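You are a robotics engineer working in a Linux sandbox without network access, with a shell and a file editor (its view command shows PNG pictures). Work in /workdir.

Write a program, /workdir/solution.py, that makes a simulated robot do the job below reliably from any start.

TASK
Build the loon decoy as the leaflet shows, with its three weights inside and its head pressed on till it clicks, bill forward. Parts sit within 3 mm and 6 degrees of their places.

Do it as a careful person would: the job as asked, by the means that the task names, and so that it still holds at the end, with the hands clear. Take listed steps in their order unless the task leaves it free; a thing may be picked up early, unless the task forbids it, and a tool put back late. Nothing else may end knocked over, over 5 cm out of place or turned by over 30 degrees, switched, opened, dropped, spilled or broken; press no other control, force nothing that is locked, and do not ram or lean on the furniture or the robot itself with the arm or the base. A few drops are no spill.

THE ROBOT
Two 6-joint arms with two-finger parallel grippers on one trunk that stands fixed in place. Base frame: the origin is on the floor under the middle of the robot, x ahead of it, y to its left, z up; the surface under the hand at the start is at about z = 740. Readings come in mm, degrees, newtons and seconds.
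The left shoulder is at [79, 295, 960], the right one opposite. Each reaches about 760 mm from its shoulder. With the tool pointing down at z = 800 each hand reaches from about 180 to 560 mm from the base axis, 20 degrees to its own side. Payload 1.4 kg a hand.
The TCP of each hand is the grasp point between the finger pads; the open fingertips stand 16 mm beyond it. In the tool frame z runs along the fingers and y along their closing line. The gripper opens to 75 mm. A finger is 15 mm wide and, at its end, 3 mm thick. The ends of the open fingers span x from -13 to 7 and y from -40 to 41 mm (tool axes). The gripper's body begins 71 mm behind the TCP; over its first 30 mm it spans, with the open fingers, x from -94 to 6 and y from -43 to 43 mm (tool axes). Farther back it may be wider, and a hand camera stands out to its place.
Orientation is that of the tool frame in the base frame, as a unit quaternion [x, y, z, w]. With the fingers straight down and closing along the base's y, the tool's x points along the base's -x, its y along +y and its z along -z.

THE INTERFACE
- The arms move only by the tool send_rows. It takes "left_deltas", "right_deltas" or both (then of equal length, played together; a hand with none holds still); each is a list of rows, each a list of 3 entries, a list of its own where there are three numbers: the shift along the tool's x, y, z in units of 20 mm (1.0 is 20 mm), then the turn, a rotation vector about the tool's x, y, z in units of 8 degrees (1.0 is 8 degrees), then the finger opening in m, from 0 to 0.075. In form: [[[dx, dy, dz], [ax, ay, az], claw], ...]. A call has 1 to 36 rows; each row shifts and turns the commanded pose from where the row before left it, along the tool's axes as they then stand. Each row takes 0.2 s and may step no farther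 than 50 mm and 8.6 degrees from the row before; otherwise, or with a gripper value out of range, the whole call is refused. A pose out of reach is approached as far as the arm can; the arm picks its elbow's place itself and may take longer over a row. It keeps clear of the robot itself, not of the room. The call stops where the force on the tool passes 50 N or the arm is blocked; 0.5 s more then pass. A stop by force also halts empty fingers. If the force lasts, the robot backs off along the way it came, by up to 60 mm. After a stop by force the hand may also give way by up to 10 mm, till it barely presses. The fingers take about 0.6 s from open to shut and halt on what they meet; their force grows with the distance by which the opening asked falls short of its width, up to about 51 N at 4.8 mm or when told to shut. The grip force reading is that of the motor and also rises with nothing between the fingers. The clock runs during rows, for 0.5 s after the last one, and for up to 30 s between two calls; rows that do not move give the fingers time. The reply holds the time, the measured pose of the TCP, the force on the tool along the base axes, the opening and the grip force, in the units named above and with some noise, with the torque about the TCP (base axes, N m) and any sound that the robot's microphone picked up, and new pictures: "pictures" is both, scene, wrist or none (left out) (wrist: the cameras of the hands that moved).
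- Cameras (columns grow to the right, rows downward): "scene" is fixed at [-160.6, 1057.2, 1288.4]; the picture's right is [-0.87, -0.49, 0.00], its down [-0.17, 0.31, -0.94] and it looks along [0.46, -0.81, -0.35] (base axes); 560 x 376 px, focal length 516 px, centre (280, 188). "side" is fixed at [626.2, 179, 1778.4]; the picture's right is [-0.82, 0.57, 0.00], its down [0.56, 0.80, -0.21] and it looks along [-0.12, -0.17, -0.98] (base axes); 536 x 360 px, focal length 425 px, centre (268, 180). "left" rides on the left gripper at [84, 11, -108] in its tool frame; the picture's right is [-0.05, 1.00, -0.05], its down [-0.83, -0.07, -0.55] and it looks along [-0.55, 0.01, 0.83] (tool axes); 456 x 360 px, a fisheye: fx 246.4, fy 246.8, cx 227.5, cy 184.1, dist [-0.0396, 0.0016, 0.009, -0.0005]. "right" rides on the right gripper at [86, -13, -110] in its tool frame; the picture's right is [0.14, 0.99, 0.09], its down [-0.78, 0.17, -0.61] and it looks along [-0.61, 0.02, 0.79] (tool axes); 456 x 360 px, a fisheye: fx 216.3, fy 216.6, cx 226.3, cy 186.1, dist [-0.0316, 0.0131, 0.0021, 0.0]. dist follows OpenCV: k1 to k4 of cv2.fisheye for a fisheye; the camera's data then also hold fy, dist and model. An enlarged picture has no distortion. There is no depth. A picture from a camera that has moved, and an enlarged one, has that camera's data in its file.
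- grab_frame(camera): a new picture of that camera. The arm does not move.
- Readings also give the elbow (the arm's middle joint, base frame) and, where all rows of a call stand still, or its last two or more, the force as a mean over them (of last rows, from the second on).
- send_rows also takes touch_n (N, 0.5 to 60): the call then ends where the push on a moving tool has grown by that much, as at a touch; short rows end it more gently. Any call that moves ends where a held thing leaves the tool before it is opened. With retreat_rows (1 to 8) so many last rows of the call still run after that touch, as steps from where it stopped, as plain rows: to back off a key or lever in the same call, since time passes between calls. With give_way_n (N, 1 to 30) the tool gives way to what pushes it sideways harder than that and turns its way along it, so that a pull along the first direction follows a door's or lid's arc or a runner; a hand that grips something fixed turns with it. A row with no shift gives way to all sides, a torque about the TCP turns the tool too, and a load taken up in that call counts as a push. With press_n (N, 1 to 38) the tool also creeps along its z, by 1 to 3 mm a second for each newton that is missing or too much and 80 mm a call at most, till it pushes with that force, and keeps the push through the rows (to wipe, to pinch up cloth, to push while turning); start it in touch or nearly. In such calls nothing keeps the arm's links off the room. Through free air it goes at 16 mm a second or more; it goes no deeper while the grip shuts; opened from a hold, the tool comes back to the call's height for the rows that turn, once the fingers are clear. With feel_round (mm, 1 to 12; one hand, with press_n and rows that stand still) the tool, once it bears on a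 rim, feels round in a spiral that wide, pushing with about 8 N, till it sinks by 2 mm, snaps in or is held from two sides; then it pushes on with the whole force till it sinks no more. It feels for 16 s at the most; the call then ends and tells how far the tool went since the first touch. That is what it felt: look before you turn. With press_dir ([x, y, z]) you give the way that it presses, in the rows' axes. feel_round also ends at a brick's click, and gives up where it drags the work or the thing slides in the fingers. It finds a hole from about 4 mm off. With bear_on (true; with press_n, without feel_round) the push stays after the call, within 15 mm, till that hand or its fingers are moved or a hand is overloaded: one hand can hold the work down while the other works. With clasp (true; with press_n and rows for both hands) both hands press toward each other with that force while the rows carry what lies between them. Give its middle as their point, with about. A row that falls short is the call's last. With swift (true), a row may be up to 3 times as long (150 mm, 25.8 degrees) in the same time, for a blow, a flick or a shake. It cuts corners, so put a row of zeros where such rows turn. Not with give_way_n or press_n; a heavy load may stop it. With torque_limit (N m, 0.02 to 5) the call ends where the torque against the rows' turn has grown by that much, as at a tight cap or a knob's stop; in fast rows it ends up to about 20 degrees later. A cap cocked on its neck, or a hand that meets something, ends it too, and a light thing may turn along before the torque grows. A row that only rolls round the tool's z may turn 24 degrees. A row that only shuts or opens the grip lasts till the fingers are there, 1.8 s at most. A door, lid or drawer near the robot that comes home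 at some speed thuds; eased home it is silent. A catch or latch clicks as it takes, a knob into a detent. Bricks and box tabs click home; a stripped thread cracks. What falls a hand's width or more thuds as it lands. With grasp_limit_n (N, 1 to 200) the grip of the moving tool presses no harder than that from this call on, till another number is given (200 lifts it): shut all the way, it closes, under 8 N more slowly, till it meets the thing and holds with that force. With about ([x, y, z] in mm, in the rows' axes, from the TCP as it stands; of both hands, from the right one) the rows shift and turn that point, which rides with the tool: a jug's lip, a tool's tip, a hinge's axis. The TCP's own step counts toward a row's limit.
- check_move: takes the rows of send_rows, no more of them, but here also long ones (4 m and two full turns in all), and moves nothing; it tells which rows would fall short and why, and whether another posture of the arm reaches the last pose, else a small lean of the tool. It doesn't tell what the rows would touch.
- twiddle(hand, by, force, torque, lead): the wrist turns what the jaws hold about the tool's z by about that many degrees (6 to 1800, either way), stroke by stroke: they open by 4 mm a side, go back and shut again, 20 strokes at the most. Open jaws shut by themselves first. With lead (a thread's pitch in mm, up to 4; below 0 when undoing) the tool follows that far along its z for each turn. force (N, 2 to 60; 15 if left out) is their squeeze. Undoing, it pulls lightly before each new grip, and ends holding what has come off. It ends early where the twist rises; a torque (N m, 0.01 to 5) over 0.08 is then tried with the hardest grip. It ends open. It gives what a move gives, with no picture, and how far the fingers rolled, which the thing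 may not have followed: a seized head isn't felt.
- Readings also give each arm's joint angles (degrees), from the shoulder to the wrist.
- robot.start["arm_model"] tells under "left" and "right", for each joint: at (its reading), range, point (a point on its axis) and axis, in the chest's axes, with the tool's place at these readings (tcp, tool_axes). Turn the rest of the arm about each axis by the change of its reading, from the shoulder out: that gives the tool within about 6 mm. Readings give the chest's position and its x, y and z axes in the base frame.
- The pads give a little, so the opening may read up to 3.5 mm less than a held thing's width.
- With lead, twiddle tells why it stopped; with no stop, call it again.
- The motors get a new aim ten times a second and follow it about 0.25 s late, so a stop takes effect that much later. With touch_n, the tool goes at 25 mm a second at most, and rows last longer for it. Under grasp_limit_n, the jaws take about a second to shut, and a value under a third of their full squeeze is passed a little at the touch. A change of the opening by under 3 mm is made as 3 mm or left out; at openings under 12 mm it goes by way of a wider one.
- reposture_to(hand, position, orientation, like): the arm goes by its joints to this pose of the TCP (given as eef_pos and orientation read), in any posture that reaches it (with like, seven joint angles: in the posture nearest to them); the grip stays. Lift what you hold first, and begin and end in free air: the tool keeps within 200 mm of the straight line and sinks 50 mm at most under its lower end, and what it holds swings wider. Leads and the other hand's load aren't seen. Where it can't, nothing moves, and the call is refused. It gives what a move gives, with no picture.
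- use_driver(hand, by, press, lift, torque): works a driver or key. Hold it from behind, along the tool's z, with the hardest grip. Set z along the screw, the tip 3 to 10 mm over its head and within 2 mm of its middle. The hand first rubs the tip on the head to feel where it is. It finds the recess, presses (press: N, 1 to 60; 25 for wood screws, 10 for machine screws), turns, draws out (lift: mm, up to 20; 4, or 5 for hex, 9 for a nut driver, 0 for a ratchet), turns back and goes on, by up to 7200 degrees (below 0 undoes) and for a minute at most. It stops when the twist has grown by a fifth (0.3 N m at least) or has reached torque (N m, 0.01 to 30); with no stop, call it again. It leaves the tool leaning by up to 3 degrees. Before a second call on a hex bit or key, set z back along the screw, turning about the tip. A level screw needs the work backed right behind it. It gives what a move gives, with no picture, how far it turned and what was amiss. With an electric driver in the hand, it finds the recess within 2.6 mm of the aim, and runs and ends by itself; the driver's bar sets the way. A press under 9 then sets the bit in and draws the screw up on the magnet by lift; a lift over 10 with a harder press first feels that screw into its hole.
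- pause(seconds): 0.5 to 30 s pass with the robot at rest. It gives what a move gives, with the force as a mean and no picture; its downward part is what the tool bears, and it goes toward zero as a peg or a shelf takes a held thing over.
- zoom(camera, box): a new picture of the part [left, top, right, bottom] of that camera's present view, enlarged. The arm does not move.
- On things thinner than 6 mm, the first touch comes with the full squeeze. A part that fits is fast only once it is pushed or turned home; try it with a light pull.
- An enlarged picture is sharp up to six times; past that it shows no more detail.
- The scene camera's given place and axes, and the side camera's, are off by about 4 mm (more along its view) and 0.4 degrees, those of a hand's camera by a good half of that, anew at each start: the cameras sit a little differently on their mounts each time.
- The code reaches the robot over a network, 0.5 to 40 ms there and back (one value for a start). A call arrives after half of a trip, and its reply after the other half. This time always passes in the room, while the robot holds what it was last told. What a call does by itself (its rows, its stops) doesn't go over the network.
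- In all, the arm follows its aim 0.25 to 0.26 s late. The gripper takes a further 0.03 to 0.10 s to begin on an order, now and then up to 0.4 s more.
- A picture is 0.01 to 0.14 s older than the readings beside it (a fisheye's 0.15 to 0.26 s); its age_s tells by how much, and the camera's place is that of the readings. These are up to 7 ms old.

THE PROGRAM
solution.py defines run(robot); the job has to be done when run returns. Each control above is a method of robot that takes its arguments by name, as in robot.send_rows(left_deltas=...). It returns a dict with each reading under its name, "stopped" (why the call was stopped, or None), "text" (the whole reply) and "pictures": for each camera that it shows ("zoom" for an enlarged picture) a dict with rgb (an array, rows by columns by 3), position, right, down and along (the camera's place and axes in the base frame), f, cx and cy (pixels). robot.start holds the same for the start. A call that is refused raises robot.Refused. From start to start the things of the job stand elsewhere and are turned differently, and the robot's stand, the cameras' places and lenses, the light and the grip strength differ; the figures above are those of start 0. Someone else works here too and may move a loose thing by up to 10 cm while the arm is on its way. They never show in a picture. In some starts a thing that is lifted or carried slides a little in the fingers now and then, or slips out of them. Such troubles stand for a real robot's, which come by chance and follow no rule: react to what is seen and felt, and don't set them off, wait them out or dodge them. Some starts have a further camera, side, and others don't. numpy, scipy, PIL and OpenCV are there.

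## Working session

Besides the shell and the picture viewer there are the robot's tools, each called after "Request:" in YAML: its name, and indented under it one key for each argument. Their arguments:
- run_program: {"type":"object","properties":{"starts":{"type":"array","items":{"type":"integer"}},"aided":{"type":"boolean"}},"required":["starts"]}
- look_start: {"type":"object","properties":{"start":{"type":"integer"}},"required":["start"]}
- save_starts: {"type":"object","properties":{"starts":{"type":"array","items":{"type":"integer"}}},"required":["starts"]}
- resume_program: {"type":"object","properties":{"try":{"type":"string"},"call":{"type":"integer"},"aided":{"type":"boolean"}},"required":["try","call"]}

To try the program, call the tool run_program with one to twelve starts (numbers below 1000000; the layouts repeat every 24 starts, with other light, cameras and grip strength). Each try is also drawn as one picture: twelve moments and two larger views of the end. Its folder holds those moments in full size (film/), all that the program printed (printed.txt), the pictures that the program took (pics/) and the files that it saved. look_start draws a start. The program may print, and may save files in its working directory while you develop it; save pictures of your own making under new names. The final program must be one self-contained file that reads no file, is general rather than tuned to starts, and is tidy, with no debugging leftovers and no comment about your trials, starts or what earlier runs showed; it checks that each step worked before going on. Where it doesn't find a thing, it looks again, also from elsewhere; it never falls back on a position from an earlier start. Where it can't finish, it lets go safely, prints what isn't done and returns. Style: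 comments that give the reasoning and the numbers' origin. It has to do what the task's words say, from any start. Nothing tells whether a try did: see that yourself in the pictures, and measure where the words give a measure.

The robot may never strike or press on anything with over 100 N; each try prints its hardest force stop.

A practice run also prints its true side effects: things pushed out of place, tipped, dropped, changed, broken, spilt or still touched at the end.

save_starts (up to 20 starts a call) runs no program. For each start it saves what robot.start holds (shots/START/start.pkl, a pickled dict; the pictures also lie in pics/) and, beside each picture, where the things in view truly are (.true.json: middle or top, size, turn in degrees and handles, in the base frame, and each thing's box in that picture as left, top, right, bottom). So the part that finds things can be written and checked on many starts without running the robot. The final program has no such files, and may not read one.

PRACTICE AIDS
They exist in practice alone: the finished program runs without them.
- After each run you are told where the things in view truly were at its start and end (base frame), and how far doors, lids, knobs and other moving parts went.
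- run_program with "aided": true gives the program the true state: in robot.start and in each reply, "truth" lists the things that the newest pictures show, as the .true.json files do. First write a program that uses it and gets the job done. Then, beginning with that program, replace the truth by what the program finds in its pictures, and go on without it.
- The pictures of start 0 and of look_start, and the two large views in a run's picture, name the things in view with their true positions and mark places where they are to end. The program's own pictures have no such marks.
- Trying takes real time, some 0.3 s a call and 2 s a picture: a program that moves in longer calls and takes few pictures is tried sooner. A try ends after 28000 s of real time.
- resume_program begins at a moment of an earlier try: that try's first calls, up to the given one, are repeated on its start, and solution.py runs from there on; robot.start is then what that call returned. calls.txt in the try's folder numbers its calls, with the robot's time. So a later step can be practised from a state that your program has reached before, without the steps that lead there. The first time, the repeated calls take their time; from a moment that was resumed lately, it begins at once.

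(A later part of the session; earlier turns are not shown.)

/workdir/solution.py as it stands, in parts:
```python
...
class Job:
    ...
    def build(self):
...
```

```bash
cd /workdir && cat src/70_plan.py
```

```text
# ---------------------------------------------------------------------------
# Planning: which hand takes a part how, and where it is set down to be taken anew.
# Costs are in points; about one point stands for a lean of the tool by three degrees.
# ---------------------------------------------------------------------------
HOVER = 65  # the hand looks at a thing from this far above its place


def placed(poses, points):
    return points @ np.swapaxes(poses[..., :3, :3], -1, -2) + poses[..., None, :3, 3]


def under_chin(kind, T, tools):
    """Whether a finger would be under the chin of a standing head, with no way in from above."""
    return (kind is HEAD and T[2, 2] > 0.8) & (np.abs(tools[..., :3, 1] @ T[:3, 0]) > 0.5)


def way_out(kind, T, tools):
    """The step back that open fingers need before they can rise from a part that is over one."""
    back, tipped = -tools[..., :3, 2], np.abs(tools[..., 2, 1:2]) > 0.6
    return (40 * under_chin(kind, T, tools)[..., None] * unit(back * [1, 1, 0.3])
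            + tipped * (45 * unit(back * [1, 1, 0]) + Z))


class Room:
    """The things to keep clear of. Each reaches down to the table, as the hand comes from above."""

    def __init__(self, world, things, towed=np.eye(4)):
        self.floor, self.clutter = world.table.pose[2, 3], world.clutter
        poses = [towed @ thing.pose if thing is world.decoy else thing.pose for thing in things]
        tops = [apply(T, solid.points) for T, thing in zip(poses, things)
                for solid in (BERTH if thing.kind is DOWEL else thing.shape).solids]
        self.solids = [Solid(np.vstack([top, top * [1, 1, 0] + (self.floor - 50) * Z]), DARK)
                       for top in tops + [STAND.points]]

    def clearance(self, points, limit=20.0):
        flat = points.reshape(-1, 3)
        out = np.full(len(flat), limit)
        for solid in self.solids:
            near = np.flatnonzero(flat[:, 2] < solid.points[:, 2].max() + limit)
            for axis, values in enumerate(solid.points.T[:2]):
                near = near[(flat[near, axis] > values.min() - limit)
                            & (flat[near, axis] < values.max() + limit)]
            for some in np.array_split(near, len(near) // 5000 + 1):
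                out[some] = np.minimum(out[some], solid.distance(flat[some]))
        return out.reshape(points.shape[:-1])

    def intrusion(self, points):
        """How deep points may be in the clutter: pins of 60 mm, or a leaflet that leans back."""
        cells = np.moveaxis((points - GRID[0, 0])[..., :2] / CELL, -1, 0)
        inside = ndimage.map_coordinates(self.clutter, cells, order=1, mode="nearest") + 6
        height = np.clip(1.4 * inside, 70, 200)
        return np.clip(np.minimum(inside, self.floor + height - points[..., 2]), 0, 40)

    def rate(self, arm, tools, opening):
        """The cost of working with the tool in each of these poses; inf where it can't."""
        cost = np.full(tools.shape[:-2], np.inf)
        able = tools[..., 2, 2] < -0.5
        slack = np.minimum(arm.solve(tools[able])[1], arm.solve(shift(HOVER * Z) @ tools[able])[1])
        able[able] = slack > 5
        tools, slack, hand = tools[able], slack[slack > 5], hand_points(opening)
        points = placed(tools, hand)
        margin = 0.06 * np.maximum(norm(hand) - 35, 0)  # a tool 3 degrees off moves far points more
        room = (self.clearance(points) - margin).min(-1)
        above = (points[..., 2] - margin).min(-1) - self.floor
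        lean = degrees_between(tools[:, :3, 2], -Z)
        cost[able] = np.where(
            (room > 0.5) & (above > 2),
            0.3 * lean + 0.1 * np.maximum(lean - 28, 0) ** 2 + 1.5 * np.maximum(15 - slack, 0)
            + np.maximum(7 - room, 0) ** 2 + 3 * self.intrusion(points).max(-1)
            + (100 * np.abs(tools[:, 2, 1]) if opening else 0), np.inf)
        return cost

    def best_tools(self, arm, poses, grasps, departures, opening):
        """For each grasp, the least cost and its tool pose over a part's equivalent poses.

        A departure is (yaw, roll, pitch, lift, cost): the tool is turned about its pads and lifted.
        """
        exact, tools = poses[:, None] @ grasps, []
        pad, across = (exact @ PAD)[..., :3, 3], exact[..., :3, 1]
        along = np.where(np.abs(across[..., 2:]) > 0.9, poses[:, None, :3, 0], np.cross(across, Z))
        for yaw, roll, pitch, lift, _ in departures:
            R = rot(np.radians(yaw) * Z) @ rot(np.radians(roll * along + pitch * across).reshape(-1, 3))
            tools.append(pose(R.reshape(pad.shape + (3,)) @ exact[..., :3, :3], pad + lift * Z))
        tools = np.concatenate(tools) @ inv(PAD)
        extra = np.repeat([departure[-1] for departure in departures], len(poses))
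        cost = self.rate(arm, tools, opening) + extra[:, None]
        return cost.min(0), tools[cost.argmin(0), np.arange(len(grasps))]


# Fingers that shut a little askew pull a loose part straight. A part that is let go leaning a
# little rocks upright; one that is held by its top and bottom is let go on an edge, so that it
# tips over. A part that is on its pegs or in its well drops the last few mm.
EXACT = [(0, 0, 0, 0, 0)]
ASKEW = [(yaw, roll, 0, 0.5 * abs(roll), 2.5 * abs(yaw) + abs(roll))
         for yaw in (0, -10, 10) for roll in (0, -7, 7)]
LEANING = [(0, 0, pitch, 0.35 * abs(pitch), abs(pitch) ** 3 / 12) for pitch in (0, -5, 5, -7.5, 7.5)]
TIPPING = EXACT + [(0, roll, 0, 16, 20) for roll in (-33, 33)]
EARLY = [(0, 0, 0, lift, 3 * lift) for lift in (0, 3, 6)]
SET_DOWN = 45  # the cost of setting a part down and taking it anew
HOPELESS = 200  # the cost of leaving a part where no hand can take it


class Plan:
    """The cheapest way of one part to its seat, as things lie now or after towing the decoy."""

    def __init__(self, world, part, seat, towed=np.eye(4)):
        self.world, self.part, self.kind = world, part, part.kind
        self.room = Room(world, world.known(part), towed)
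        self.seat = towed @ world.decoy.pose @ seat
        # The bill juts out beyond the hull, so it may meet the robot's stand.
        self.blocked = STAND.solids[0].distance(apply(self.seat, part.shape.points)).min() < 5
        grasps, self.awkward = self.kind.grasps, self.kind.awkward
        # For each arm and grasp, the cost from holding the part so to having it seated.
        self.onward = np.array([self.seating(arm, grasps)[0] for arm in world.arms]) + self.awkward
        self.stops, self.overturned = None, part.pose[2, 2] < -0.5

    def taking(self, arm, T, departures=EXACT):
        cost, tools = self.room.best_tools(arm, T @ self.kind.alike, self.kind.grasps, departures,
                                           self.kind.width + 14)
        return np.where(under_chin(self.kind, T, tools), np.inf, cost), tools

    def letting_go(self, arm, T, grasps, departures, spare):
        opening = self.kind.width + spare
        cost, tools = self.room.best_tools(arm, T @ self.kind.alike, grasps, departures, opening)
        steps = way_out(self.kind, T, tools)
        if steps.any():
            away = shift(np.multiply.outer((0.5, 1), steps)) @ tools
            cost = np.maximum(cost, self.room.rate(arm, away, opening + 10).max(0))
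        return cost, tools

    def seating(self, arm, grasps):
        cost, tools = self.letting_go(arm, self.seat, grasps, EXACT if self.kind is HEAD else EARLY, 6)
        # A camera that looks along the table can't tell how far away the seat is.
        flat = np.maximum(degrees_between(tools[:, :3, :3] @ arm.camera[:3, 3], Z) - 58, 0)
        return cost + 0.3 * flat ** 2 + (np.inf if self.blocked else 0), tools

    def leaving(self, arm, T, grasps):
        departures = TIPPING
        if self.kind in (WEIGHT, COLLAR, HEAD):
            departures = LEANING if T[2, 2] > 0.9 else EXACT
        return self.letting_go(arm, T, grasps, departures, 14)

    def free_poses(self):
        """Poses on bare table, near the middles of the two arms' ranges and of their overlap."""
        places = GRID[18:90:6, 50:255:6].reshape(-1, 3) + self.room.floor * Z
        rests = self.kind.rests[:None if self.kind is HEAD or self.overturned else 1]
        for rest, yaw in itertools.product(rests, range(0, self.kind.period, 30)):
            points = apply(rest, self.part.shape.points)
            low, high = points.min(0), points.max(0)
            ground = box(np.linspace(low[0], high[0], 9), np.linspace(low[1], high[1], 4), [5])
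            poses = shift(places) @ turn(Z, yaw)
            points = placed(poses, ground)
            cost = (20 * (35 - self.room.clearance(points, 35.0).min(-1))
                    + 200 * self.room.intrusion(points).max(-1))
            for middle in ((330, 0), (380, 220), (380, -220), (330, -400)):
                best = np.argmin(cost + norm(places[:, :2] - middle))
                if cost[best] < 400:
                    yield poses[best] @ rest

    def add_stops(self):
        """Lets the part be set down on its way, up to three times."""
        arms, grasps = self.world.arms, self.kind.grasps
        self.stops = list(self.free_poses())
        take = np.array([[self.taking(arm, T)[0] for arm in arms] for T in self.stops])
        leave = np.array([[self.leaving(arm, T, grasps)[0] for arm in arms] for T in self.stops])
        for _ in range(3 if self.stops else 0):
            self.from_stop = SET_DOWN + (take + self.onward).min((1, 2))
            by_stop = (leave + self.from_stop[:, None, None]).min(0) + self.awkward
            self.onward = np.minimum(self.onward, by_stop)

    def pick(self):
        """The arm, the grasp and the tool's pose to take the part with; None if there is none."""
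        departures = EXACT if self.kind in (WEIGHT, COLLAR) else ASKEW
        costs, tools = zip(*(self.taking(arm, self.part.pose, departures) for arm in self.world.arms))
        if np.isinf(costs).all():
            return None
        for tried in self.part.tried:  # it still lies here, so the likes of that grasp didn't work
            costs += 15 * np.maximum(1 - norm((tools - tried)[..., :3, :] / [1, 1, 1, 40]).max(-1), 0)
        if np.min(costs + self.onward) > np.min(costs) + np.min(self.onward) + SET_DOWN + 10:
            self.add_stops()
        total = costs + self.onward
        a, g = np.unravel_index(total.argmin(), total.shape)
        if np.isinf(total[a, g]):
            return None
        self.cost = total[a, g]
        return self.world.arms[a], self.kind.grasps[g], tools[a][g]

    def place(self, arm):
        """For the part as the arm holds it: whether it goes to its seat, and the tool's pose."""
        grasp = inv(self.part.local)[None]
        (cost,), (tool,) = self.seating(arm, grasp)
        ways = [(cost, True, tool)]
        if cost > np.min(self.onward) + SET_DOWN + 30:
            if self.stops is None:
                self.add_stops()
            for T, rest_of_way in zip(self.stops, self.from_stop):
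                (cost,), (tool,) = self.leaving(arm, T, grasp)
                ways.append((cost + min(rest_of_way, 1000), False, tool))
        cost, seated, tool = min(ways, key=lambda way: way[0])
        return seated, tool if np.isfinite(cost) else None

    def slides(self):
        """Ways to shove the part along the table: (contact, direction, length, pose after)."""
        T, shape = self.part.pose, self.part.shape
        points = apply(T, shape.points)
        ground = points * [1, 1, 0] + (self.room.floor + 11) * Z
        body = Solid(np.vstack([ground - 9 * Z, ground + 9 * Z]), DARK)
        for way in circle(1, 0, n=18):
            side = np.cross(Z, way)
            levers = (ground - body.centre) @ side
            for lever in np.linspace(levers.min(), levers.max(), 7)[1:-1]:
                behind = body.centre + lever * side - 200 * way
                contact = behind + way * body.entry(behind, way[None], 0)
                face = body.planes[np.argmax(body.planes @ np.r_[contact, 1]), :3]
                moved = np.eye(4)
                for length in range(5, 76 if dot(face, way) < -0.92 else 0, 5):
                    # The part trails the finger as friction lets it: it turns as if its weight
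                    # lay on a ring of half its radius.
                    finger = apply(moved, contact)
                    arm_ = finger - apply(moved, body.centre)
                    swing = np.cross(arm_, 5 * way) / (dot(arm_, arm_) + shape.radius ** 2 / 4)
                    moved = nudged(np.eye(4), np.r_[5 * way, swing], finger) @ moved
                    now = apply(moved, ground[::3])
                    if (self.room.clearance(now).min() < 0 or self.room.intrusion(now).max()
                            > self.room.intrusion(ground[::3]).max() + 2):
                        break
                    if length % 15 == 0:
                        yield contact, way, length, moved @ T

    def shove(self):
        """The cheapest shove toward where a hand can take the part; None if there is none.

        Gives its cost, the arm, the tool's first and last pose, and the part's pose after it.
        """
        arms, shape, slides = self.world.arms, self.part.shape, list(self.slides())
        pads = (self.kind.alike[:, None] @ self.kind.grasps).reshape(-1, 4, 4)

        def outlook(T):
            """The part may end 10 mm off, so it had better be well in range and in the open."""
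            tools = T @ pads
            tools = tools[tools[:, 2, 2] < max(-0.85, tools[:, 2, 2].min() + 0.1)]
            return (2 * max(30 - max(arm.solve(tools)[1].max() for arm in arms), 0)
                    + 4 * (28 - self.room.clearance(apply(T, shape.points), 28.0).min()))

        slides.sort(key=lambda slide_: outlook(slide_[3]) + 0.2 * slide_[2])
        yaw, lean, roll = np.array(list(itertools.product(
            range(-90, 91, 15), range(0, 56, 9), range(-90, 91, 45))), float).T
        attitudes = turn(Z, yaw) @ turn(Y, -lean) @ turn(Z, roll) @ DOWN @ inv(PAD)
        whole, run_ups, ways = Room(self.world, self.world.known()), np.array([[15], [25], [35]]), []
        for contact, way, length, T in slides:
            after = outlook(T) + min(min(self.taking(arm, T)[0].min() for arm in arms), HOPELESS)
            first = shift(contact - run_ups * way + 2 * Z)[:, None] @ attitudes
            last = shift(contact + (length - 7) * way + 2 * Z) @ attitudes
            for arm in arms:
                cost = (whole.rate(arm, first, 0) + self.room.rate(arm, last, 0)) / 2 + run_ups
                if np.isfinite(cost.min()):
                    ways.append((cost.min() + after + 0.2 * length, arm,
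                                 first.reshape(-1, 4, 4)[cost.argmin()], way, length, T))
            if len(ways) > 20:
                break
        if not ways:
            return None
        cost, arm, first, way, length, T = min(ways, key=lambda choice: choice[0])
        swept = placed(shift(np.outer(np.arange(40), way)) @ first, hand_points(0))
        run_up = np.maximum(Room(self.world, [self.part]).clearance(swept).min(-1), 0).argmin()
        return cost, arm, first, shift((run_up + length) * way) @ first, T


def plan_tow(world, part, seat, gap):
    """How to tow the decoy by its neck peg so that the seat is easier to get at, and the part has
    gap mm of room beside it. Gives the arm with its tool's first and last pose, or None.
    """
    decoy, room, rest = world.decoy, Room(world, world.known()), Room(world, world.known(world.decoy))
    peg = decoy.pose @ shift([NECK, 0, DECK])
    firsts = peg @ np.array([tool for tool, _ in pinches([0], [27], range(0, 360, 15))])
    taking, beside = [room.rate(arm, firsts, 34) for arm in world.arms], Room(world, [part])
    outline, middle, ways = apply(decoy.pose, decoy.shape.solids[0].points), decoy.pose[:3, 3], []

    def towed(step):
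        return nudged(np.eye(4), step, middle)

    def crowding(points):
        return (3 * (gap - beside.clearance(points, float(gap)).min())
                + 30 - rest.clearance(points, 30.0).min())

    now = Plan(world, part, seat).onward.min() + crowding(outline)
    for length in (0, 35, 70, 105, 140):
        for way, angle in itertools.product(circle(length, 0, n=12 if length else 1), (0, -0.5, 0.5)):
            step = np.r_[way, 0, 0, angle]
            swept = placed(np.array([towed(share * step) for share in np.linspace(0, 1, 9)]), outline)
            free, intrusion = rest.clearance(swept).min(-1), rest.intrusion(swept).max(-1)
            if free.min() >= min(free[0] - 1, 5) and intrusion.max() < intrusion[0] + 2:
                after = Plan(world, part, seat, towed(step))
                then = after.onward.min() + crowding(swept[-1])
                for arm, cost in zip(world.arms, taking):
                    cost = (cost + after.room.rate(arm, towed(step) @ firsts, 34)) / 2
                    first = firsts[cost.argmin()]
                    if then < now - 25 and np.isfinite(cost.min()):
                        ways.append((cost.min() + then + 0.1 * length + 10 * abs(angle),
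                                     arm, first, towed(step) @ first))
        if ways and min(way[0] for way in ways) < 35:
            break
    return min(ways, key=lambda way: way[0])[1:] if ways else None
```

```bash
cd /workdir && cat > build.sh <<'EOF'
#!/bin/bash
# ./build.sh dev ['INJ=...'] -> with instrumentation; ./build.sh -> final
cd /workdir; cat src/[1-9]*.py > solution.py
if [ "$1" = dev ]; then echo "$2" >> solution.py; cat exp/devtail.py >> solution.py; fi
python3 -m py_compile solution.py; wc -l solution.py
EOF
./build.sh dev && mkdir -p /tmp/sm && cd /tmp/sm && OMP_NUM_THREADS=1 python3 /workdir/tools/smoke.py 2>&1 | tail -8; tail -5 log.txt; cat /workdir/tools/at.py /workdir/tools/sum.py
```

```text
2006 solution.py
  File "<string>", line 1559, in look_over
  File "<string>", line 1007, in search
  File "<string>", line 1906, in g
  File "<string>", line 758, in look
KeyError: 'right'

END done 0 [c146 cpu72] pics 99
CRASH
# at(run,N): state of a recorded run after N calls, with its objects rebound to the present sources
import sys,os,pickle,glob,numpy as np
np.set_printoptions(precision=1,suppress=True,linewidth=200)
class Stop(BaseException): pass
def at(run,N,new=True):
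    d=sorted(glob.glob(f'/workdir/runs/*{run}'))[-1]
    G={}; exec(open(d+'/solution.py').read().split('# ---- dev instr')[0],G)
    st,rec=pickle.load(open(d+'/rec.pkl','rb')); c=[0]; jobs=[]
    class R:
        start=st; Refused=StopIteration
        def __getattr__(s,n):
            def f(**k):
                if c[0]>=N: raise Stop
                m,r,t=rec[c[0]]; c[0]+=1; assert m==n,(c,m,n); return r
            return f
    init=G['Job'].__init__
    def i2(s,*a): jobs.append(s); init(s,*a)
    G['Job'].__init__=i2; G['print']=lambda *a:0
    try: G['run'](R())
    except Stop: pass
    job=jobs[0]; del G['print']
    if new:
        exec(''.join(open(f).read() for f in sorted(glob.glob('/workdir/src/[1-9]*.py'))),G)
        w=job.world; kinds={k.name:k for k,_ in G['STEPS']}; kinds['hull']=G['HULL']; kinds['dowel']=G['DOWEL']
        for o in [job,w,w.table,w.estimate,w.fingertips]+w.things+w.arms+[a.chain for a in w.arms]+[v for _,_,v in w.overviews]: o.__class__=G[type(o).__name__]
        for t in w.things:
            t.kind=kinds[t.kind.name]
            if t is not w.decoy: t.shape=t.kind.shape
    return job,G,rec
def truth(rec,N):
    out={}
    for n,r,t in rec[:N]:
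        for x in t or []: out[x['name'],tuple(x['centre'])]=x
    return out
# one line per run: per part P pick, D set down, S shove, T tow, B put back, I insert (+ or - for each descent), L look over, ! setback
import sys,glob,re
for d in sorted(sum((glob.glob('/workdir/runs/'+a+'*') for a in sys.argv[1:]),[])):
    o=d.split('/')[-1].replace('_start','/'); ins=False; cur=None; why=[]
    for l in open(d+'/log.txt'):
        w=l.split()
        if not w: continue
        if w[0]=='ADVANCE':
            ins=False
            if not cur: cur=w[1]; o+=' '+cur[:2]+':'
        elif w[0]=='SEATED': cur=None
        elif w[0] in('pick','set_down','shove','tow','put_back','insert') or (w[0]=='look_over' and cur): o+=dict(pi='P',se='D',sh='S',to='T',pu='B',lo='L').get(w[0][:2],'I'); ins=w[0]=='insert'
        elif w[0]=='reach' and ins: o+='+' if w[1]=='True' else '-'
        elif w[0] in('SETBACK','STUCK','CRASH','INJECT'): o+='!' if w[0]!='INJECT' else '#'; why.append(re.sub(r' cpu\d+|SETBACK |the |out of |fingers','',l.strip())[:60])
        elif w[0]=='JUDGE': o+=' | '+' '.join(w[1:]).replace('[] n9 worst ','').replace(' snap True done 9','')
        elif w[0]=='TRUTH': o+=' | hy'+(re.findall(r'head \[.*?\] (\S+)',l)+[''])[0].strip(';')
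    print(o); why and print('     ','; '.join(why))tail: cannot open 'log.txt' for reading: No such file or directory
```

Request:
run_program:
  starts: [3,5,21]
  aided: true

```text
start 3: the program ran to its end; ended at 799 s after 558 calls; force stops 0; side effects: none; picture: runs/025_start3/film.png
truly, at the start (base frame, mm): decoy hull middle [507.0, -28.0, 775.0], turned -76.0 degrees; decoy wing middle [506.0, 272.0, 748.0], turned -81.0 degrees; decoy wing middle [344.0, 127.0, 748.0], turned -68.0 degrees; ballast weight middle [327.0, -53.0, 750.0], turned -71.0 degrees; ballast weight middle [389.0, -337.0, 750.0], turned -48.0 degrees; ballast weight middle [419.0, -265.0, 750.0], turned -39.0 degrees; decoy back middle [567.0, 332.0, 759.0], turned -92.0 degrees; decoy tail middle [647.0, 45.0, 748.0], turned -122.0 degrees; striped collar middle [405.0, -131.0, 744.0], turned 30.0 degrees; decoy head middle [521.0, -294.0, 749.0], turned 45.0 degrees; reel rung middle [426.0, 365.0, 766.0], turned -130.0 degrees; reel rung middle [362.0, 410.0, 766.0], turned -140.0 degrees; reel rung middle [415.0, 417.0, 766.0], turned -114.0 degrees
truly, at the end (base frame, mm): decoy hull middle [507.0, -28.0, 775.0], turned -77.0 degrees; decoy wing middle [548.0, -33.0, 788.0], turned -76.0 degrees; decoy wing middle [472.0, -52.0, 788.0], turned -77.0 degrees; ballast weight middle [499.0, 7.0, 778.0], turned 165.0 degrees; ballast weight middle [516.0, -67.0, 778.0], turned 160.0 degrees; ballast weight middle [508.0, -30.0, 778.0], turned -65.0 degrees; decoy back middle [508.0, -31.0, 799.0], turned 103.0 degrees; decoy tail middle [534.0, -138.0, 788.0], turned -77.0 degrees; striped collar middle [484.0, 65.0, 784.0], turned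 -82.0 degrees; decoy head middle [477.0, 95.0, 828.0], turned -77.0 degrees; reel rung middle [362.0, 410.0, 766.0], turned -140.0 degrees; reel rung middle [415.0, 417.0, 766.0], turned -114.0 degrees; reel wall plate middle [431.0, 609.0, 799.0], turned -113.0 degrees; reel rung middle [443.0, 456.0, 766.0], turned -104.0 degrees; reel rung middle [426.0, 365.0, 766.0], turned -130.0 degrees
JUDGE OK [] n9 worst 1.8 snap True done 9

start 5: the program ran to its end; ended at 730 s after 588 calls; force stops 0; side effects: none; picture: runs/025_start5/film.png
truly, at the start (base frame, mm): decoy hull middle [502.0, -134.0, 772.0], turned -117.0 degrees; decoy wing middle [598.0, 103.0, 745.0], turned -91.0 degrees; decoy wing middle [501.0, 98.0, 745.0], turned -99.0 degrees; ballast weight middle [197.0, -406.0, 747.0], turned -148.0 degrees; ballast weight middle [277.0, -151.0, 747.0], turned 175.0 degrees; ballast weight middle [619.0, -365.0, 747.0], turned 180.0 degrees; decoy back middle [400.0, 70.0, 756.0], turned -68.0 degrees; decoy tail middle [641.0, -172.0, 745.0], turned 167.0 degrees; striped collar middle [484.0, -511.0, 741.0], turned -77.0 degrees; decoy head middle [514.0, -432.0, 746.0], turned 169.0 degrees; reel rung middle [563.0, 365.0, 763.0], turned -116.0 degrees; reel rung middle [533.0, 255.0, 763.0], turned -156.0 degrees; reel rung middle [613.0, 371.0, 763.0], turned -129.0 degrees; reel rung middle [629.0, 205.0, 763.0], turned -102.0 degrees
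truly, at the end (base frame, mm): decoy hull middle [502.0, -134.0, 772.0], turned -117.0 degrees; decoy wing middle [530.0, -166.0, 785.0], turned -117.0 degrees; decoy wing middle [460.0, -131.0, 785.0], turned -117.0 degrees; ballast weight middle [484.0, -171.0, 775.0], turned 76.0 degrees; ballast weight middle [518.0, -103.0, 775.0], turned 72.0 degrees; ballast weight middle [501.0, -137.0, 775.0], turned 164.0 degrees; decoy back middle [500.0, -136.0, 796.0], turned -117.0 degrees; decoy tail middle [451.0, -235.0, 785.0], turned -117.0 degrees; striped collar middle [545.0, -50.0, 781.0], turned -58.0 degrees; decoy head middle [559.0, -22.0, 825.0], turned -117.0 degrees
JUDGE OK [] n9 worst 1.4 snap True done 9

start 21: the program ran to its end; ended at 746 s after 516 calls; force stops 0; side effects: none; picture: runs/025_start21/film.png
truly, at the start (base frame, mm): decoy hull middle [476.0, -83.0, 773.0], turned -98.0 degrees; decoy wing middle [557.0, 138.0, 747.0], turned -91.0 degrees; decoy wing middle [466.0, 194.0, 747.0], turned -124.0 degrees; ballast weight middle [354.0, -246.0, 748.0], turned 84.0 degrees; ballast weight middle [360.0, -75.0, 748.0], turned 80.0 degrees; ballast weight middle [234.0, -222.0, 748.0], turned 87.0 degrees; decoy back middle [388.0, 142.0, 757.0], turned 87.0 degrees; decoy tail middle [652.0, 53.0, 746.0], turned -118.0 degrees; striped collar middle [478.0, -326.0, 742.0], turned -134.0 degrees; decoy head middle [432.0, -471.0, 747.0], turned -69.0 degrees; reel rung middle [459.0, 338.0, 765.0], turned -128.0 degrees; reel rung middle [552.0, 336.0, 765.0], turned -54.0 degrees; reel rung middle [488.0, 412.0, 765.0], turned -51.0 degrees
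truly, at the end (base frame, mm): decoy hull middle [476.0, -84.0, 773.0], turned -99.0 degrees; decoy wing middle [512.0, -105.0, 787.0], turned -99.0 degrees; decoy wing middle [435.0, -93.0, 787.0], turned -99.0 degrees; ballast weight middle [469.0, -123.0, 776.0], turned -120.0 degrees; ballast weight middle [481.0, -49.0, 776.0], turned 69.0 degrees; decoy back middle [476.0, -85.0, 797.0], turned 82.0 degrees; decoy tail middle [459.0, -195.0, 786.0], turned -99.0 degrees; striped collar middle [491.0, 10.0, 782.0], turned -39.0 degrees; decoy head middle [495.0, 41.0, 827.0], turned -99.0 degrees; reel rung middle [488.0, 412.0, 765.0], turned -51.0 degrees; reel rung middle [459.0, 338.0, 765.0], turned -128.0 degrees
JUDGE OK [] n9 worst 1.4 snap True done 9
```

```bash
cd /workdir && python3 tools/sum.py 025; grep -h "misfit\|tamp\|PRESS" runs/025*/log.txt | tr '\n' ' ' | sed 's/ \+/ /g; s/misfit //g'; ./build.sh dev 'INJ=dict(drop={"wing+":1,"wing-":1},upto=2,roll=(55,80))'
```

```text
025/21 wi:PDPI+ wi:PDP!LPI+ we:PI+ we:PI+ we:PI+ ta:SLPDPI+ ba:PI+ co:PI+ he:PDPI+ | hy0/1 | OK 1.4
      wing- slipped  [c167]
025/3 wi:PI+ wi:PI+ we:PI+ we:PI!LPDPI+ we:PI+ ta:SLPDPI+ ba:PI+ co:PI+ he:PDPDPI- | hy0/1 | OK 1.8
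      weight slipped  [c180]
025/5 wi:PDPI+ wi:PDPI+ we:PI+ we:PI+ we:PDPI+ ta:SLPI+ ba:PI+ co:PI+ he:PDP!PI+ | hy0/1 | OK 1.4
      head lies otherwise than planned for [c536]
 0.33 0.48 0.23 0.48 0.28 0.34 0.87 0.72 PRESS ['*6', 6] 0.85 0.23 0.55 0.37 0.71 0.43 0.25 0.42 0.49 PRESS [10, 12, 15, '*14', 9] 0.49 0.19 0.57 0.21 0.50 0.30 0.27 0.51 0.29 PRESS [7, 9, '*13', 11] 0.80 2006 solution.py
```

Request:
run_program:
  starts: [0,1,2,4,6,7]
  aided: true

```text
start 0: the program ran to its end; ended at 742 s after 361 calls; force stops 0; side effects: none; picture: runs/026_start0/film.png
truly, at the start (base frame, mm): decoy hull middle [494.0, 25.0, 779.0], turned -78.0 degrees; decoy wing middle [533.0, 248.0, 753.0], turned -87.0 degrees; decoy wing middle [456.0, 269.0, 753.0], turned -89.0 degrees; ballast weight middle [661.0, -61.0, 754.0], turned -153.0 degrees; ballast weight middle [394.0, -62.0, 754.0], turned 166.0 degrees; ballast weight middle [437.0, -219.0, 754.0], turned -114.0 degrees; decoy back middle [642.0, 107.0, 763.0], turned 110.0 degrees; decoy tail middle [330.0, 114.0, 753.0], turned -16.0 degrees; striped collar middle [384.0, 23.0, 748.0], turned 132.0 degrees; decoy head middle [650.0, -184.0, 754.0], turned -126.0 degrees; reel rung middle [416.0, 420.0, 771.0], turned -91.0 degrees; reel rung middle [500.0, 391.0, 771.0], turned -50.0 degrees; reel rung middle [395.0, 483.0, 771.0], turned -94.0 degrees; reel rung middle [514.0, 474.0, 771.0], turned -99.0 degrees; reel knob middle [583.0, 482.0, 751.0], turned -118.0 degrees
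truly, at the end (base frame, mm): decoy hull middle [494.0, 25.0, 779.0], turned -78.0 degrees; decoy wing middle [535.0, 17.0, 793.0], turned -78.0 degrees; decoy wing middle [544.0, 312.0, 752.0], turned 15.0 degrees; ballast weight middle [661.0, -61.0, 754.0], turned -153.0 degrees; ballast weight middle [394.0, -62.0, 754.0], turned 166.0 degrees; ballast weight middle [437.0, -219.0, 754.0], turned -114.0 degrees; decoy back middle [642.0, 107.0, 763.0], turned 110.0 degrees; decoy tail middle [330.0, 114.0, 753.0], turned -16.0 degrees; striped collar middle [384.0, 23.0, 748.0], turned 132.0 degrees; decoy head middle [650.0, -184.0, 754.0], turned -126.0 degrees; reel rung middle [395.0, 483.0, 771.0], turned -94.0 degrees; reel rung middle [416.0, 420.0, 771.0], turned -91.0 degrees; reel wall plate middle [488.0, 653.0, 804.0], turned -84.0 degrees
JUDGE FAIL ['wing', 'weight', 'weight', 'weight', 'back', 'tail', 'collar', 'head'] n9 worst 387.2 snap False done 1

start 1: the program ran to its end; ended at 684 s after 376 calls; force stops 0; side effects: none; picture: runs/026_start1/film.png
truly, at the start (base frame, mm): decoy hull middle [369.0, -114.0, 783.0], turned -141.0 degrees; decoy wing middle [530.0, 161.0, 757.0], turned -86.0 degrees; decoy wing middle [409.0, 121.0, 757.0], turned -99.0 degrees; ballast weight middle [570.0, -338.0, 758.0], turned -172.0 degrees; ballast weight middle [600.0, -277.0, 758.0], turned -68.0 degrees; ballast weight middle [283.0, -308.0, 758.0], turned -86.0 degrees; decoy back middle [615.0, -21.0, 767.0], turned -109.0 degrees; decoy tail middle [581.0, -170.0, 757.0], turned 102.0 degrees; striped collar middle [245.0, -444.0, 753.0], turned 154.0 degrees; decoy head middle [506.0, -440.0, 758.0],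 turned 0.0 degrees; reel rung middle [432.0, 388.0, 775.0], turned -107.0 degrees; reel rung middle [457.0, 352.0, 775.0], turned -144.0 degrees; reel wall plate middle [507.0, 504.0, 808.0], turned -111.0 degrees; reel rung middle [597.0, 355.0, 775.0], turned -64.0 degrees; reel rung middle [587.0, 244.0, 775.0], turned -110.0 degrees; axle spacer middle [653.0, 450.0, 752.0], turned -111.0 degrees
truly, at the end (base frame, mm): decoy hull middle [369.0, -114.0, 783.0], turned -141.0 degrees; decoy wing middle [382.0, -154.0, 797.0], turned -140.0 degrees; decoy wing middle [435.0, 183.0, 761.0], turned -38.0 degrees; ballast weight middle [570.0, -338.0, 758.0], turned -172.0 degrees; ballast weight middle [600.0, -277.0, 758.0], turned -68.0 degrees; ballast weight middle [283.0, -308.0, 758.0], turned -86.0 degrees; decoy back middle [615.0, -21.0, 767.0], turned -109.0 degrees; decoy tail middle [581.0, -170.0, 757.0], turned 102.0 degrees; striped collar middle [245.0, -444.0, 753.0], turned 154.0 degrees; decoy head middle [506.0, -440.0, 758.0], turned 0.0 degrees; reel rung middle [432.0, 388.0, 775.0], turned -107.0 degrees; reel rung middle [457.0, 352.0, 775.0], turned -144.0 degrees; reel wall plate middle [507.0, 504.0, 808.0], turned -111.0 degrees
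JUDGE FAIL ['wing', 'weight', 'weight', 'weight', 'back', 'tail', 'collar', 'head'] n9 worst 438.9 snap False done 1

start 2: the program ran to its end; ended at 724 s after 310 calls; force stops 0; side effects: none; picture: runs/026_start2/film.png
truly, at the start (base frame, mm): decoy hull middle [506.0, -66.0, 770.0], turned -71.0 degrees; decoy wing middle [487.0, 207.0, 744.0], turned -81.0 degrees; decoy wing middle [346.0, 190.0, 744.0], turned -109.0 degrees; ballast weight middle [334.0, -357.0, 745.0], turned 9.0 degrees; ballast weight middle [316.0, -90.0, 745.0], turned 4.0 degrees; ballast weight middle [642.0, -205.0, 745.0], turned -109.0 degrees; decoy back middle [591.0, 188.0, 754.0], turned 125.0 degrees; decoy tail middle [623.0, -12.0, 744.0], turned -114.0 degrees; striped collar middle [344.0, -182.0, 740.0], turned -23.0 degrees; decoy head middle [580.0, -402.0, 745.0], turned 149.0 degrees; reel rung middle [371.0, 360.0, 762.0], turned -80.0 degrees; reel rung middle [432.0, 364.0, 762.0], turned -31.0 degrees; reel rung middle [377.0, 481.0, 762.0], turned -98.0 degrees; reel knob middle [549.0, 399.0, 742.0], turned -46.0 degrees
truly, at the end (base frame, mm): decoy hull middle [506.0, -66.0, 770.0], turned -71.0 degrees; decoy wing middle [497.0, 154.0, 743.0], turned -63.0 degrees; decoy wing middle [346.0, 190.0, 744.0], turned -109.0 degrees; ballast weight middle [334.0, -357.0, 745.0], turned 9.0 degrees; ballast weight middle [316.0, -90.0, 745.0], turned 4.0 degrees; ballast weight middle [642.0, -205.0, 745.0], turned -109.0 degrees; decoy back middle [597.0, 186.0, 754.0], turned 121.0 degrees; decoy tail middle [623.0, -12.0, 744.0], turned -114.0 degrees; striped collar middle [344.0, -182.0, 740.0], turned -23.0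 degrees; decoy head middle [580.0, -402.0, 745.0], turned 149.0 degrees; reel rung middle [377.0, 481.0, 762.0], turned -98.0 degrees; reel rung middle [371.0, 360.0, 762.0], turned -80.0 degrees; reel wall plate middle [441.0, 602.0, 795.0], turned -76.0 degrees; reel rung middle [432.0, 364.0, 762.0], turned -31.0 degrees
JUDGE FAIL ['wing', 'wing', 'weight', 'weight', 'weight', 'back', 'tail', 'collar', 'head'] n9 worst 476.5 snap False done 0

start 4: the program ran to its end; ended at 861 s after 400 calls; force stops 0; side effects: none; picture: runs/026_start4/film.png
truly, at the start (base frame, mm): decoy hull middle [514.0, -112.0, 776.0], turned -78.0 degrees; decoy wing middle [590.0, 114.0, 750.0], turned -97.0 degrees; decoy wing middle [516.0, 191.0, 750.0], turned -76.0 degrees; ballast weight middle [370.0, -109.0, 751.0], turned 44.0 degrees; ballast weight middle [499.0, -405.0, 751.0], turned -107.0 degrees; ballast weight middle [442.0, -358.0, 751.0], turned 125.0 degrees; decoy back middle [356.0, 90.0, 760.0], turned -90.0 degrees; decoy tail middle [621.0, -133.0, 750.0], turned -106.0 degrees; striped collar middle [525.0, -350.0, 745.0], turned 139.0 degrees; decoy head middle [343.0, -288.0, 751.0], turned 28.0 degrees; reel rung middle [365.0, 357.0, 768.0], turned -86.0 degrees; reel rung middle [476.0, 333.0, 768.0], turned -109.0 degrees
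truly, at the end (base frame, mm): decoy hull middle [494.0, -111.0, 776.0], turned -77.0 degrees; decoy wing middle [535.0, -117.0, 790.0], turned -76.0 degrees; decoy wing middle [556.0, 210.0, 749.0], turned 31.0 degrees; ballast weight middle [370.0, -109.0, 751.0], turned 44.0 degrees; ballast weight middle [499.0, -405.0, 751.0], turned -107.0 degrees; ballast weight middle [442.0, -358.0, 751.0], turned 125.0 degrees; decoy back middle [356.0, 90.0, 760.0], turned -90.0 degrees; decoy tail middle [621.0, -133.0, 750.0], turned -106.0 degrees; striped collar middle [525.0, -350.0, 745.0], turned 139.0 degrees; decoy head middle [343.0, -288.0, 751.0], turned 28.0 degrees; reel rung middle [361.0, 474.0, 768.0], turned -69.0 degrees; reel wall plate middle [409.0, 617.0, 801.0], turned -34.0 degrees; reel rung middle [365.0, 357.0, 768.0], turned -86.0 degrees; pegged disc middle [421.0, 782.0, 752.0], turned -88.0 degrees
JUDGE FAIL ['wing', 'weight', 'weight', 'weight', 'back', 'tail', 'collar', 'head'] n9 worst 338.1 snap False done 1

start 6: the program ran to its end; ended at 812 s after 382 calls; force stops 0; side effects: none; picture: runs/026_start6/film.png
truly, at the start (base frame, mm): decoy hull middle [474.0, -246.0, 772.0], turned -120.0 degrees; decoy wing middle [567.0, -19.0, 746.0], turned -82.0 degrees; decoy wing middle [379.0, 66.0, 746.0], turned -128.0 degrees; ballast weight middle [604.0, -358.0, 747.0], turned 165.0 degrees; ballast weight middle [330.0, -309.0, 747.0], turned -53.0 degrees; ballast weight middle [274.0, -274.0, 747.0], turned 126.0 degrees; decoy back middle [648.0, -65.0, 756.0], turned 77.0 degrees; decoy tail middle [484.0, -488.0, 746.0], turned -22.0 degrees; striped collar middle [325.0, -171.0, 742.0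], turned 115.0 degrees; decoy head middle [260.0, -398.0, 747.0], turned -32.0 degrees; reel rung middle [437.0, 311.0, 764.0], turned -145.0 degrees; reel rung middle [552.0, 307.0, 764.0], turned -149.0 degrees; reel rung middle [536.0, 262.0, 764.0], turned -160.0 degrees; reel wall plate middle [603.0, 466.0, 797.0], turned -138.0 degrees; reel rung middle [594.0, 187.0, 764.0], turned -108.0 degrees; decoy leaflet middle [734.0, -345.0, 866.0], turned -106.0 degrees
truly, at the end (base frame, mm): decoy hull middle [474.0, -246.0, 772.0], turned -120.0 degrees; decoy wing middle [500.0, -279.0, 786.0], turned -119.0 degrees; decoy wing middle [432.0, 112.0, 745.0], turned 150.0 degrees; ballast weight middle [604.0, -358.0, 747.0], turned 165.0 degrees; ballast weight middle [330.0, -309.0, 747.0], turned -53.0 degrees; ballast weight middle [274.0, -274.0, 747.0], turned 126.0 degrees; decoy back middle [648.0, -65.0, 756.0], turned 77.0 degrees; decoy tail middle [484.0, -488.0, 746.0], turned -22.0 degrees; striped collar middle [325.0, -171.0, 742.0], turned 115.0 degrees; decoy head middle [260.0, -398.0, 747.0], turned -32.0 degrees
JUDGE FAIL ['wing', 'weight', 'weight', 'weight', 'back', 'tail', 'collar', 'head'] n9 worst 389.1 snap False done 1

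start 7: the program ran to its end; ended at 655 s after 310 calls; force stops 0; side effects: none; picture: runs/026_start7/film.png
truly, at the start (base frame, mm): decoy hull middle [549.0, -244.0, 779.0], turned -98.0 degrees; decoy wing middle [654.0, -52.0, 753.0], turned -144.0 degrees; decoy wing middle [456.0, -46.0, 753.0], turned -105.0 degrees; ballast weight middle [335.0, -245.0, 754.0], turned -49.0 degrees; ballast weight middle [406.0, -294.0, 754.0], turned 134.0 degrees; ballast weight middle [484.0, -453.0, 754.0], turned -115.0 degrees; decoy back middle [657.0, -263.0, 763.0], turned -82.0 degrees; decoy tail middle [384.0, -172.0, 753.0], turned 151.0 degrees; striped collar middle [250.0, -460.0, 748.0], turned 112.0 degrees; decoy head middle [567.0, -557.0, 754.0], turned 71.0 degrees; reel rung middle [548.0, 269.0, 771.0], turned -104.0 degrees
truly, at the end (base frame, mm): decoy hull middle [483.0, -331.0, 779.0], turned -124.0 degrees; decoy wing middle [560.0, 4.0, 752.0], turned -132.0 degrees; decoy wing middle [456.0, -46.0, 753.0], turned -105.0 degrees; ballast weight middle [335.0, -245.0, 754.0], turned -49.0 degrees; ballast weight middle [406.0, -294.0, 754.0], turned 134.0 degrees; ballast weight middle [484.0, -453.0, 754.0], turned -115.0 degrees; decoy back middle [657.0, -263.0, 763.0], turned -82.0 degrees; decoy tail middle [384.0, -172.0, 753.0], turned 151.0 degrees; striped collar middle [250.0, -460.0, 748.0], turned 112.0 degrees; decoy head middle [567.0, -557.0, 754.0], turned 71.0 degrees
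JUDGE FAIL ['wing', 'wing', 'weight', 'weight', 'weight', 'back', 'tail', 'collar', 'head'] n9 worst 355.9 snap False done 0
```

```bash
cd /workdir && python3 tools/sum.py 026 | cut -c1-420 | sed "s/FAIL.*//"; grep -v "^      k" runs/026_start0/log.txt | sed -n '/INJECT/,$p' | grep -v "reach\|look_over\|    !" | cut -c1-170 | head -70
```

```text
026/0 wi:P#!LP!LPDPI+ wi:P#!LSLSLSLSLSLSLSLSLSLSLS! | hy-48/88 | 
      INJECT drop wing+ roll 62 [c75]; wing+ slipped  [c80]; wing+ isn't where it was [c92]; INJECT drop wing- roll 68 [c169]; wing- slipped  [c174]; STUCK wing- could not be fitted [c355]
026/1 wi:P#!LPDPI+ wi:P#!LSLSLSLSLSLSLSLSLSLSLS! | hy141/88 | 
      INJECT drop wing+ roll 62 [c74]; wing+ slipped  [c79]; INJECT drop wing- roll 75 [c160]; wing- slipped  [c165]; STUCK wing- could not be fitted [c370]
026/2 wi:P#!LSLSLSLSLSLSLSLSLSLSLS! | hy-140/88 | 
      INJECT drop wing+ roll 59 [c87]; wing+ slipped  [c92]; STUCK wing+ could not be fitted [c304]
026/4 wi:TP#!LPDPI+ wi:P#!LSLSLSLSLSLSLSLSLSLSLS! | hy105/88 | 
      INJECT drop wing+ roll 62 [c99]; wing+ slipped  [c104]; INJECT drop wing- roll 75 [c196]; wing- slipped  [c201]; STUCK wing- could not be fitted [c394]
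026/6 wi:P#!LPDPI+ wi:P#!LSLSLSLSLSLLSLLSLSLLSLSLS! | hy88/88 | 
      INJECT drop wing+ roll 62 [c76]; wing+ slipped  [c81]; INJECT drop wing- roll 68 [c157]; wing- slipped  [c162]; STUCK wing- could not be fitted [c376]
026/7 wi:S!LTSLP#!LLSLTTSLSLSLSLS! | hy-165/88 | 
      wing+ isn't where it was [c75]; INJECT drop wing+ roll -70 [c132]; wing+ slipped  [c137]; STUCK wing+ could not be fitted [c304]
  INJECT drop wing+ roll 62 [c75 cpu19]
    LOSE wing+
  SETBACK the wing+ slipped out of the fingers [c80 cpu19]
ADVANCE wing+ [c81 cpu19]
    FOUND wing+ [540. 249. 741.] yaw -108 tilt 0
  pick left [540. 249. 741.] yaw -108 tilt 0 | tool [554. 290. 763.] yaw -108 tilt 20 roll 0 pad [-40.    0.   12.5] slack 9 [c86 cpu24]
    LOSE wing+
  SETBACK the wing+ isn't where it was [c92 cpu25]
ADVANCE wing+ [c93 cpu25]
    FOUND wing+ [610. 267. 741.] yaw -106 tilt 0
  pick left [610. 267. 741.] yaw -106 tilt 0 | tool [611. 277. 764.] yaw -106 tilt 9 roll 7 pad [-10.    0.    9.5] slack 20 [c98 cpu35]
    width 32.0
  set_down [329. 270. 741.] yaw 60 tilt 0 | tool [326. 261. 765.] yaw 61 tilt 8 [c119 cpu36]
ADVANCE wing+ [c124 cpu36]
  pick left [327. 269. 741.] yaw 60 tilt 0 | tool [306. 231. 763.] yaw 60 tilt 20 roll 0 pad [-40.    0.   12.5] slack 35 [c124 cpu36]
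    width 31.9
  insert tool [526.  62. 806.] yaw -77 tilt 20 slack 23 [c136 cpu36]
    misfit 0.09
  SEATED wing+ [-0.1 -0.  -0.3] [c158 cpu37]
ADVANCE wing- [c158 cpu37]
  pick left [456. 271. 741.] yaw -89 tilt 0 | tool [455. 312. 764.] yaw -89 tilt 5 roll 0 pad [-40.    0.   12.5] slack 32 [c158 cpu37]
    width 31.9
  INJECT drop wing- roll 68 [c169 cpu37]
    LOSE wing-
  SETBACK the wing- slipped out of the fingers [c174 cpu37]
ADVANCE wing- [c175 cpu37]
    FOUND wing- [446. 278. 765.] yaw -82 tilt 167
  shove left [446. 278. 765.] yaw -82 tilt 167 -> [455. 285. 765.] yaw -74 tilt 167 | tool [414. 241. 764.] yaw -90 tilt 0 [26.3  9.6  0. ] [c180 cpu59]
    LOSE wing-
ADVANCE wing- [c190 cpu59]
    FOUND wing- [450. 285. 765.] yaw -59 tilt 166
  shove left [450. 285. 765.] yaw -59 tilt 166 -> [458. 291. 765.] yaw -50 tilt 166 | tool [430. 247. 764.] yaw -90 tilt 0 [24.4  8.9  0. ] [c195 cpu79]
    LOSE wing-
ADVANCE wing- [c210 cpu79]
    FOUND wing- [451. 292. 765.] yaw -35 tilt 166
  shove left [451. 292. 765.] yaw -35 tilt 166 -> [455. 296. 765.] yaw -26 tilt 166 | tool [471. 234. 764.] yaw -90 tilt 0 [18.4 15.4  0. ] [c215 cpu100]
    LOSE wing-
ADVANCE wing- [c225 cpu100]
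    FOUND wing- [451. 294. 765.] yaw -22 tilt 166
  shove left [451. 294. 765.] yaw -22 tilt 166 -> [452. 299. 765.] yaw -12 tilt 166 | tool [485. 241. 764.] yaw -90 tilt 0 [12.  20.8  0. ] [c230 cpu121]
    LOSE wing-
ADVANCE wing- [c240 cpu121]
    FOUND wing- [450. 295. 765.] yaw -10 tilt 166
  shove left [450. 295. 765.] yaw -10 tilt 166 -> [465. 294. 765.] yaw -11 tilt 166 | tool [354. 299. 764.] yaw -90 tilt 0 [26.  0.  0.] [c245 cpu144]
    LOSE wing-
ADVANCE wing- [c255 cpu145]
    FOUND wing- [466. 293. 765.] yaw -12 tilt 167
  shove left [466. 293. 765.] yaw -12 tilt 167 -> [473. 306. 765.] yaw -10 tilt 167 | tool [451. 259. 764.] yaw -90 tilt 0 [12.  20.8  0. ] [c260 cpu166]
    LOSE wing-
ADVANCE wing- [c271 cpu167]
    FOUND wing- [466. 305. 765.] yaw 2 tilt 167
  shove left [466. 305. 765.] yaw 2 tilt 167 -> [481. 305. 765.] yaw 3 tilt 167 | tool [371. 294. 764.] yaw -90 tilt 0 [26.  0.  0.] [c276 cpu186]
    LOSE wing-
ADVANCE wing- [c286 cpu187]
    FOUND wing- [481. 306. 765.] yaw 3 tilt 167
  shove left [481. 306. 765.] yaw 3 tilt 167 -> [496. 307. 765.] yaw 3 tilt 167 | tool [386. 295. 764.] yaw -90 tilt 0 [26.  0.  0.] [c291 cpu207]
    LOSE wing-
ADVANCE wing- [c301 cpu207]
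    FOUND wing- [498. 308. 765.] yaw 5 tilt 167
  shove left [498. 308. 765.] yaw 5 tilt 167 -> [512. 309. 765.] yaw 6 tilt 167 | tool [403. 295. 764.] yaw -90 tilt 0 [26.  0.  0.] [c306 cpu228]
    LOSE wing-
ADVANCE wing- [c316 cpu228]
    FOUND wing- [513. 310. 765.] yaw 7 tilt 167
  shove left [513. 310. 765.] yaw 7 tilt 167 -> [528. 311. 765.] yaw 8 tilt 167 | tool [420. 295. 764.] yaw -90 tilt 0 [26.  0.  0.] [c321 cpu248]
    LOSE wing-
ADVANCE wing- [c338 cpu249]
    FOUND wing- [529. 313. 765.] yaw 11 tilt 167
  shove left [529. 313. 765.] yaw 11 tilt 167 -> [543. 315. 765.] yaw 12 tilt 167 | tool [437. 288. 764.] yaw -90 tilt 0 [26.  0.  0.] [c343 cpu270]
    LOSE wing-
STUCK the wing- could not be fitted [c355 cpu270]
```

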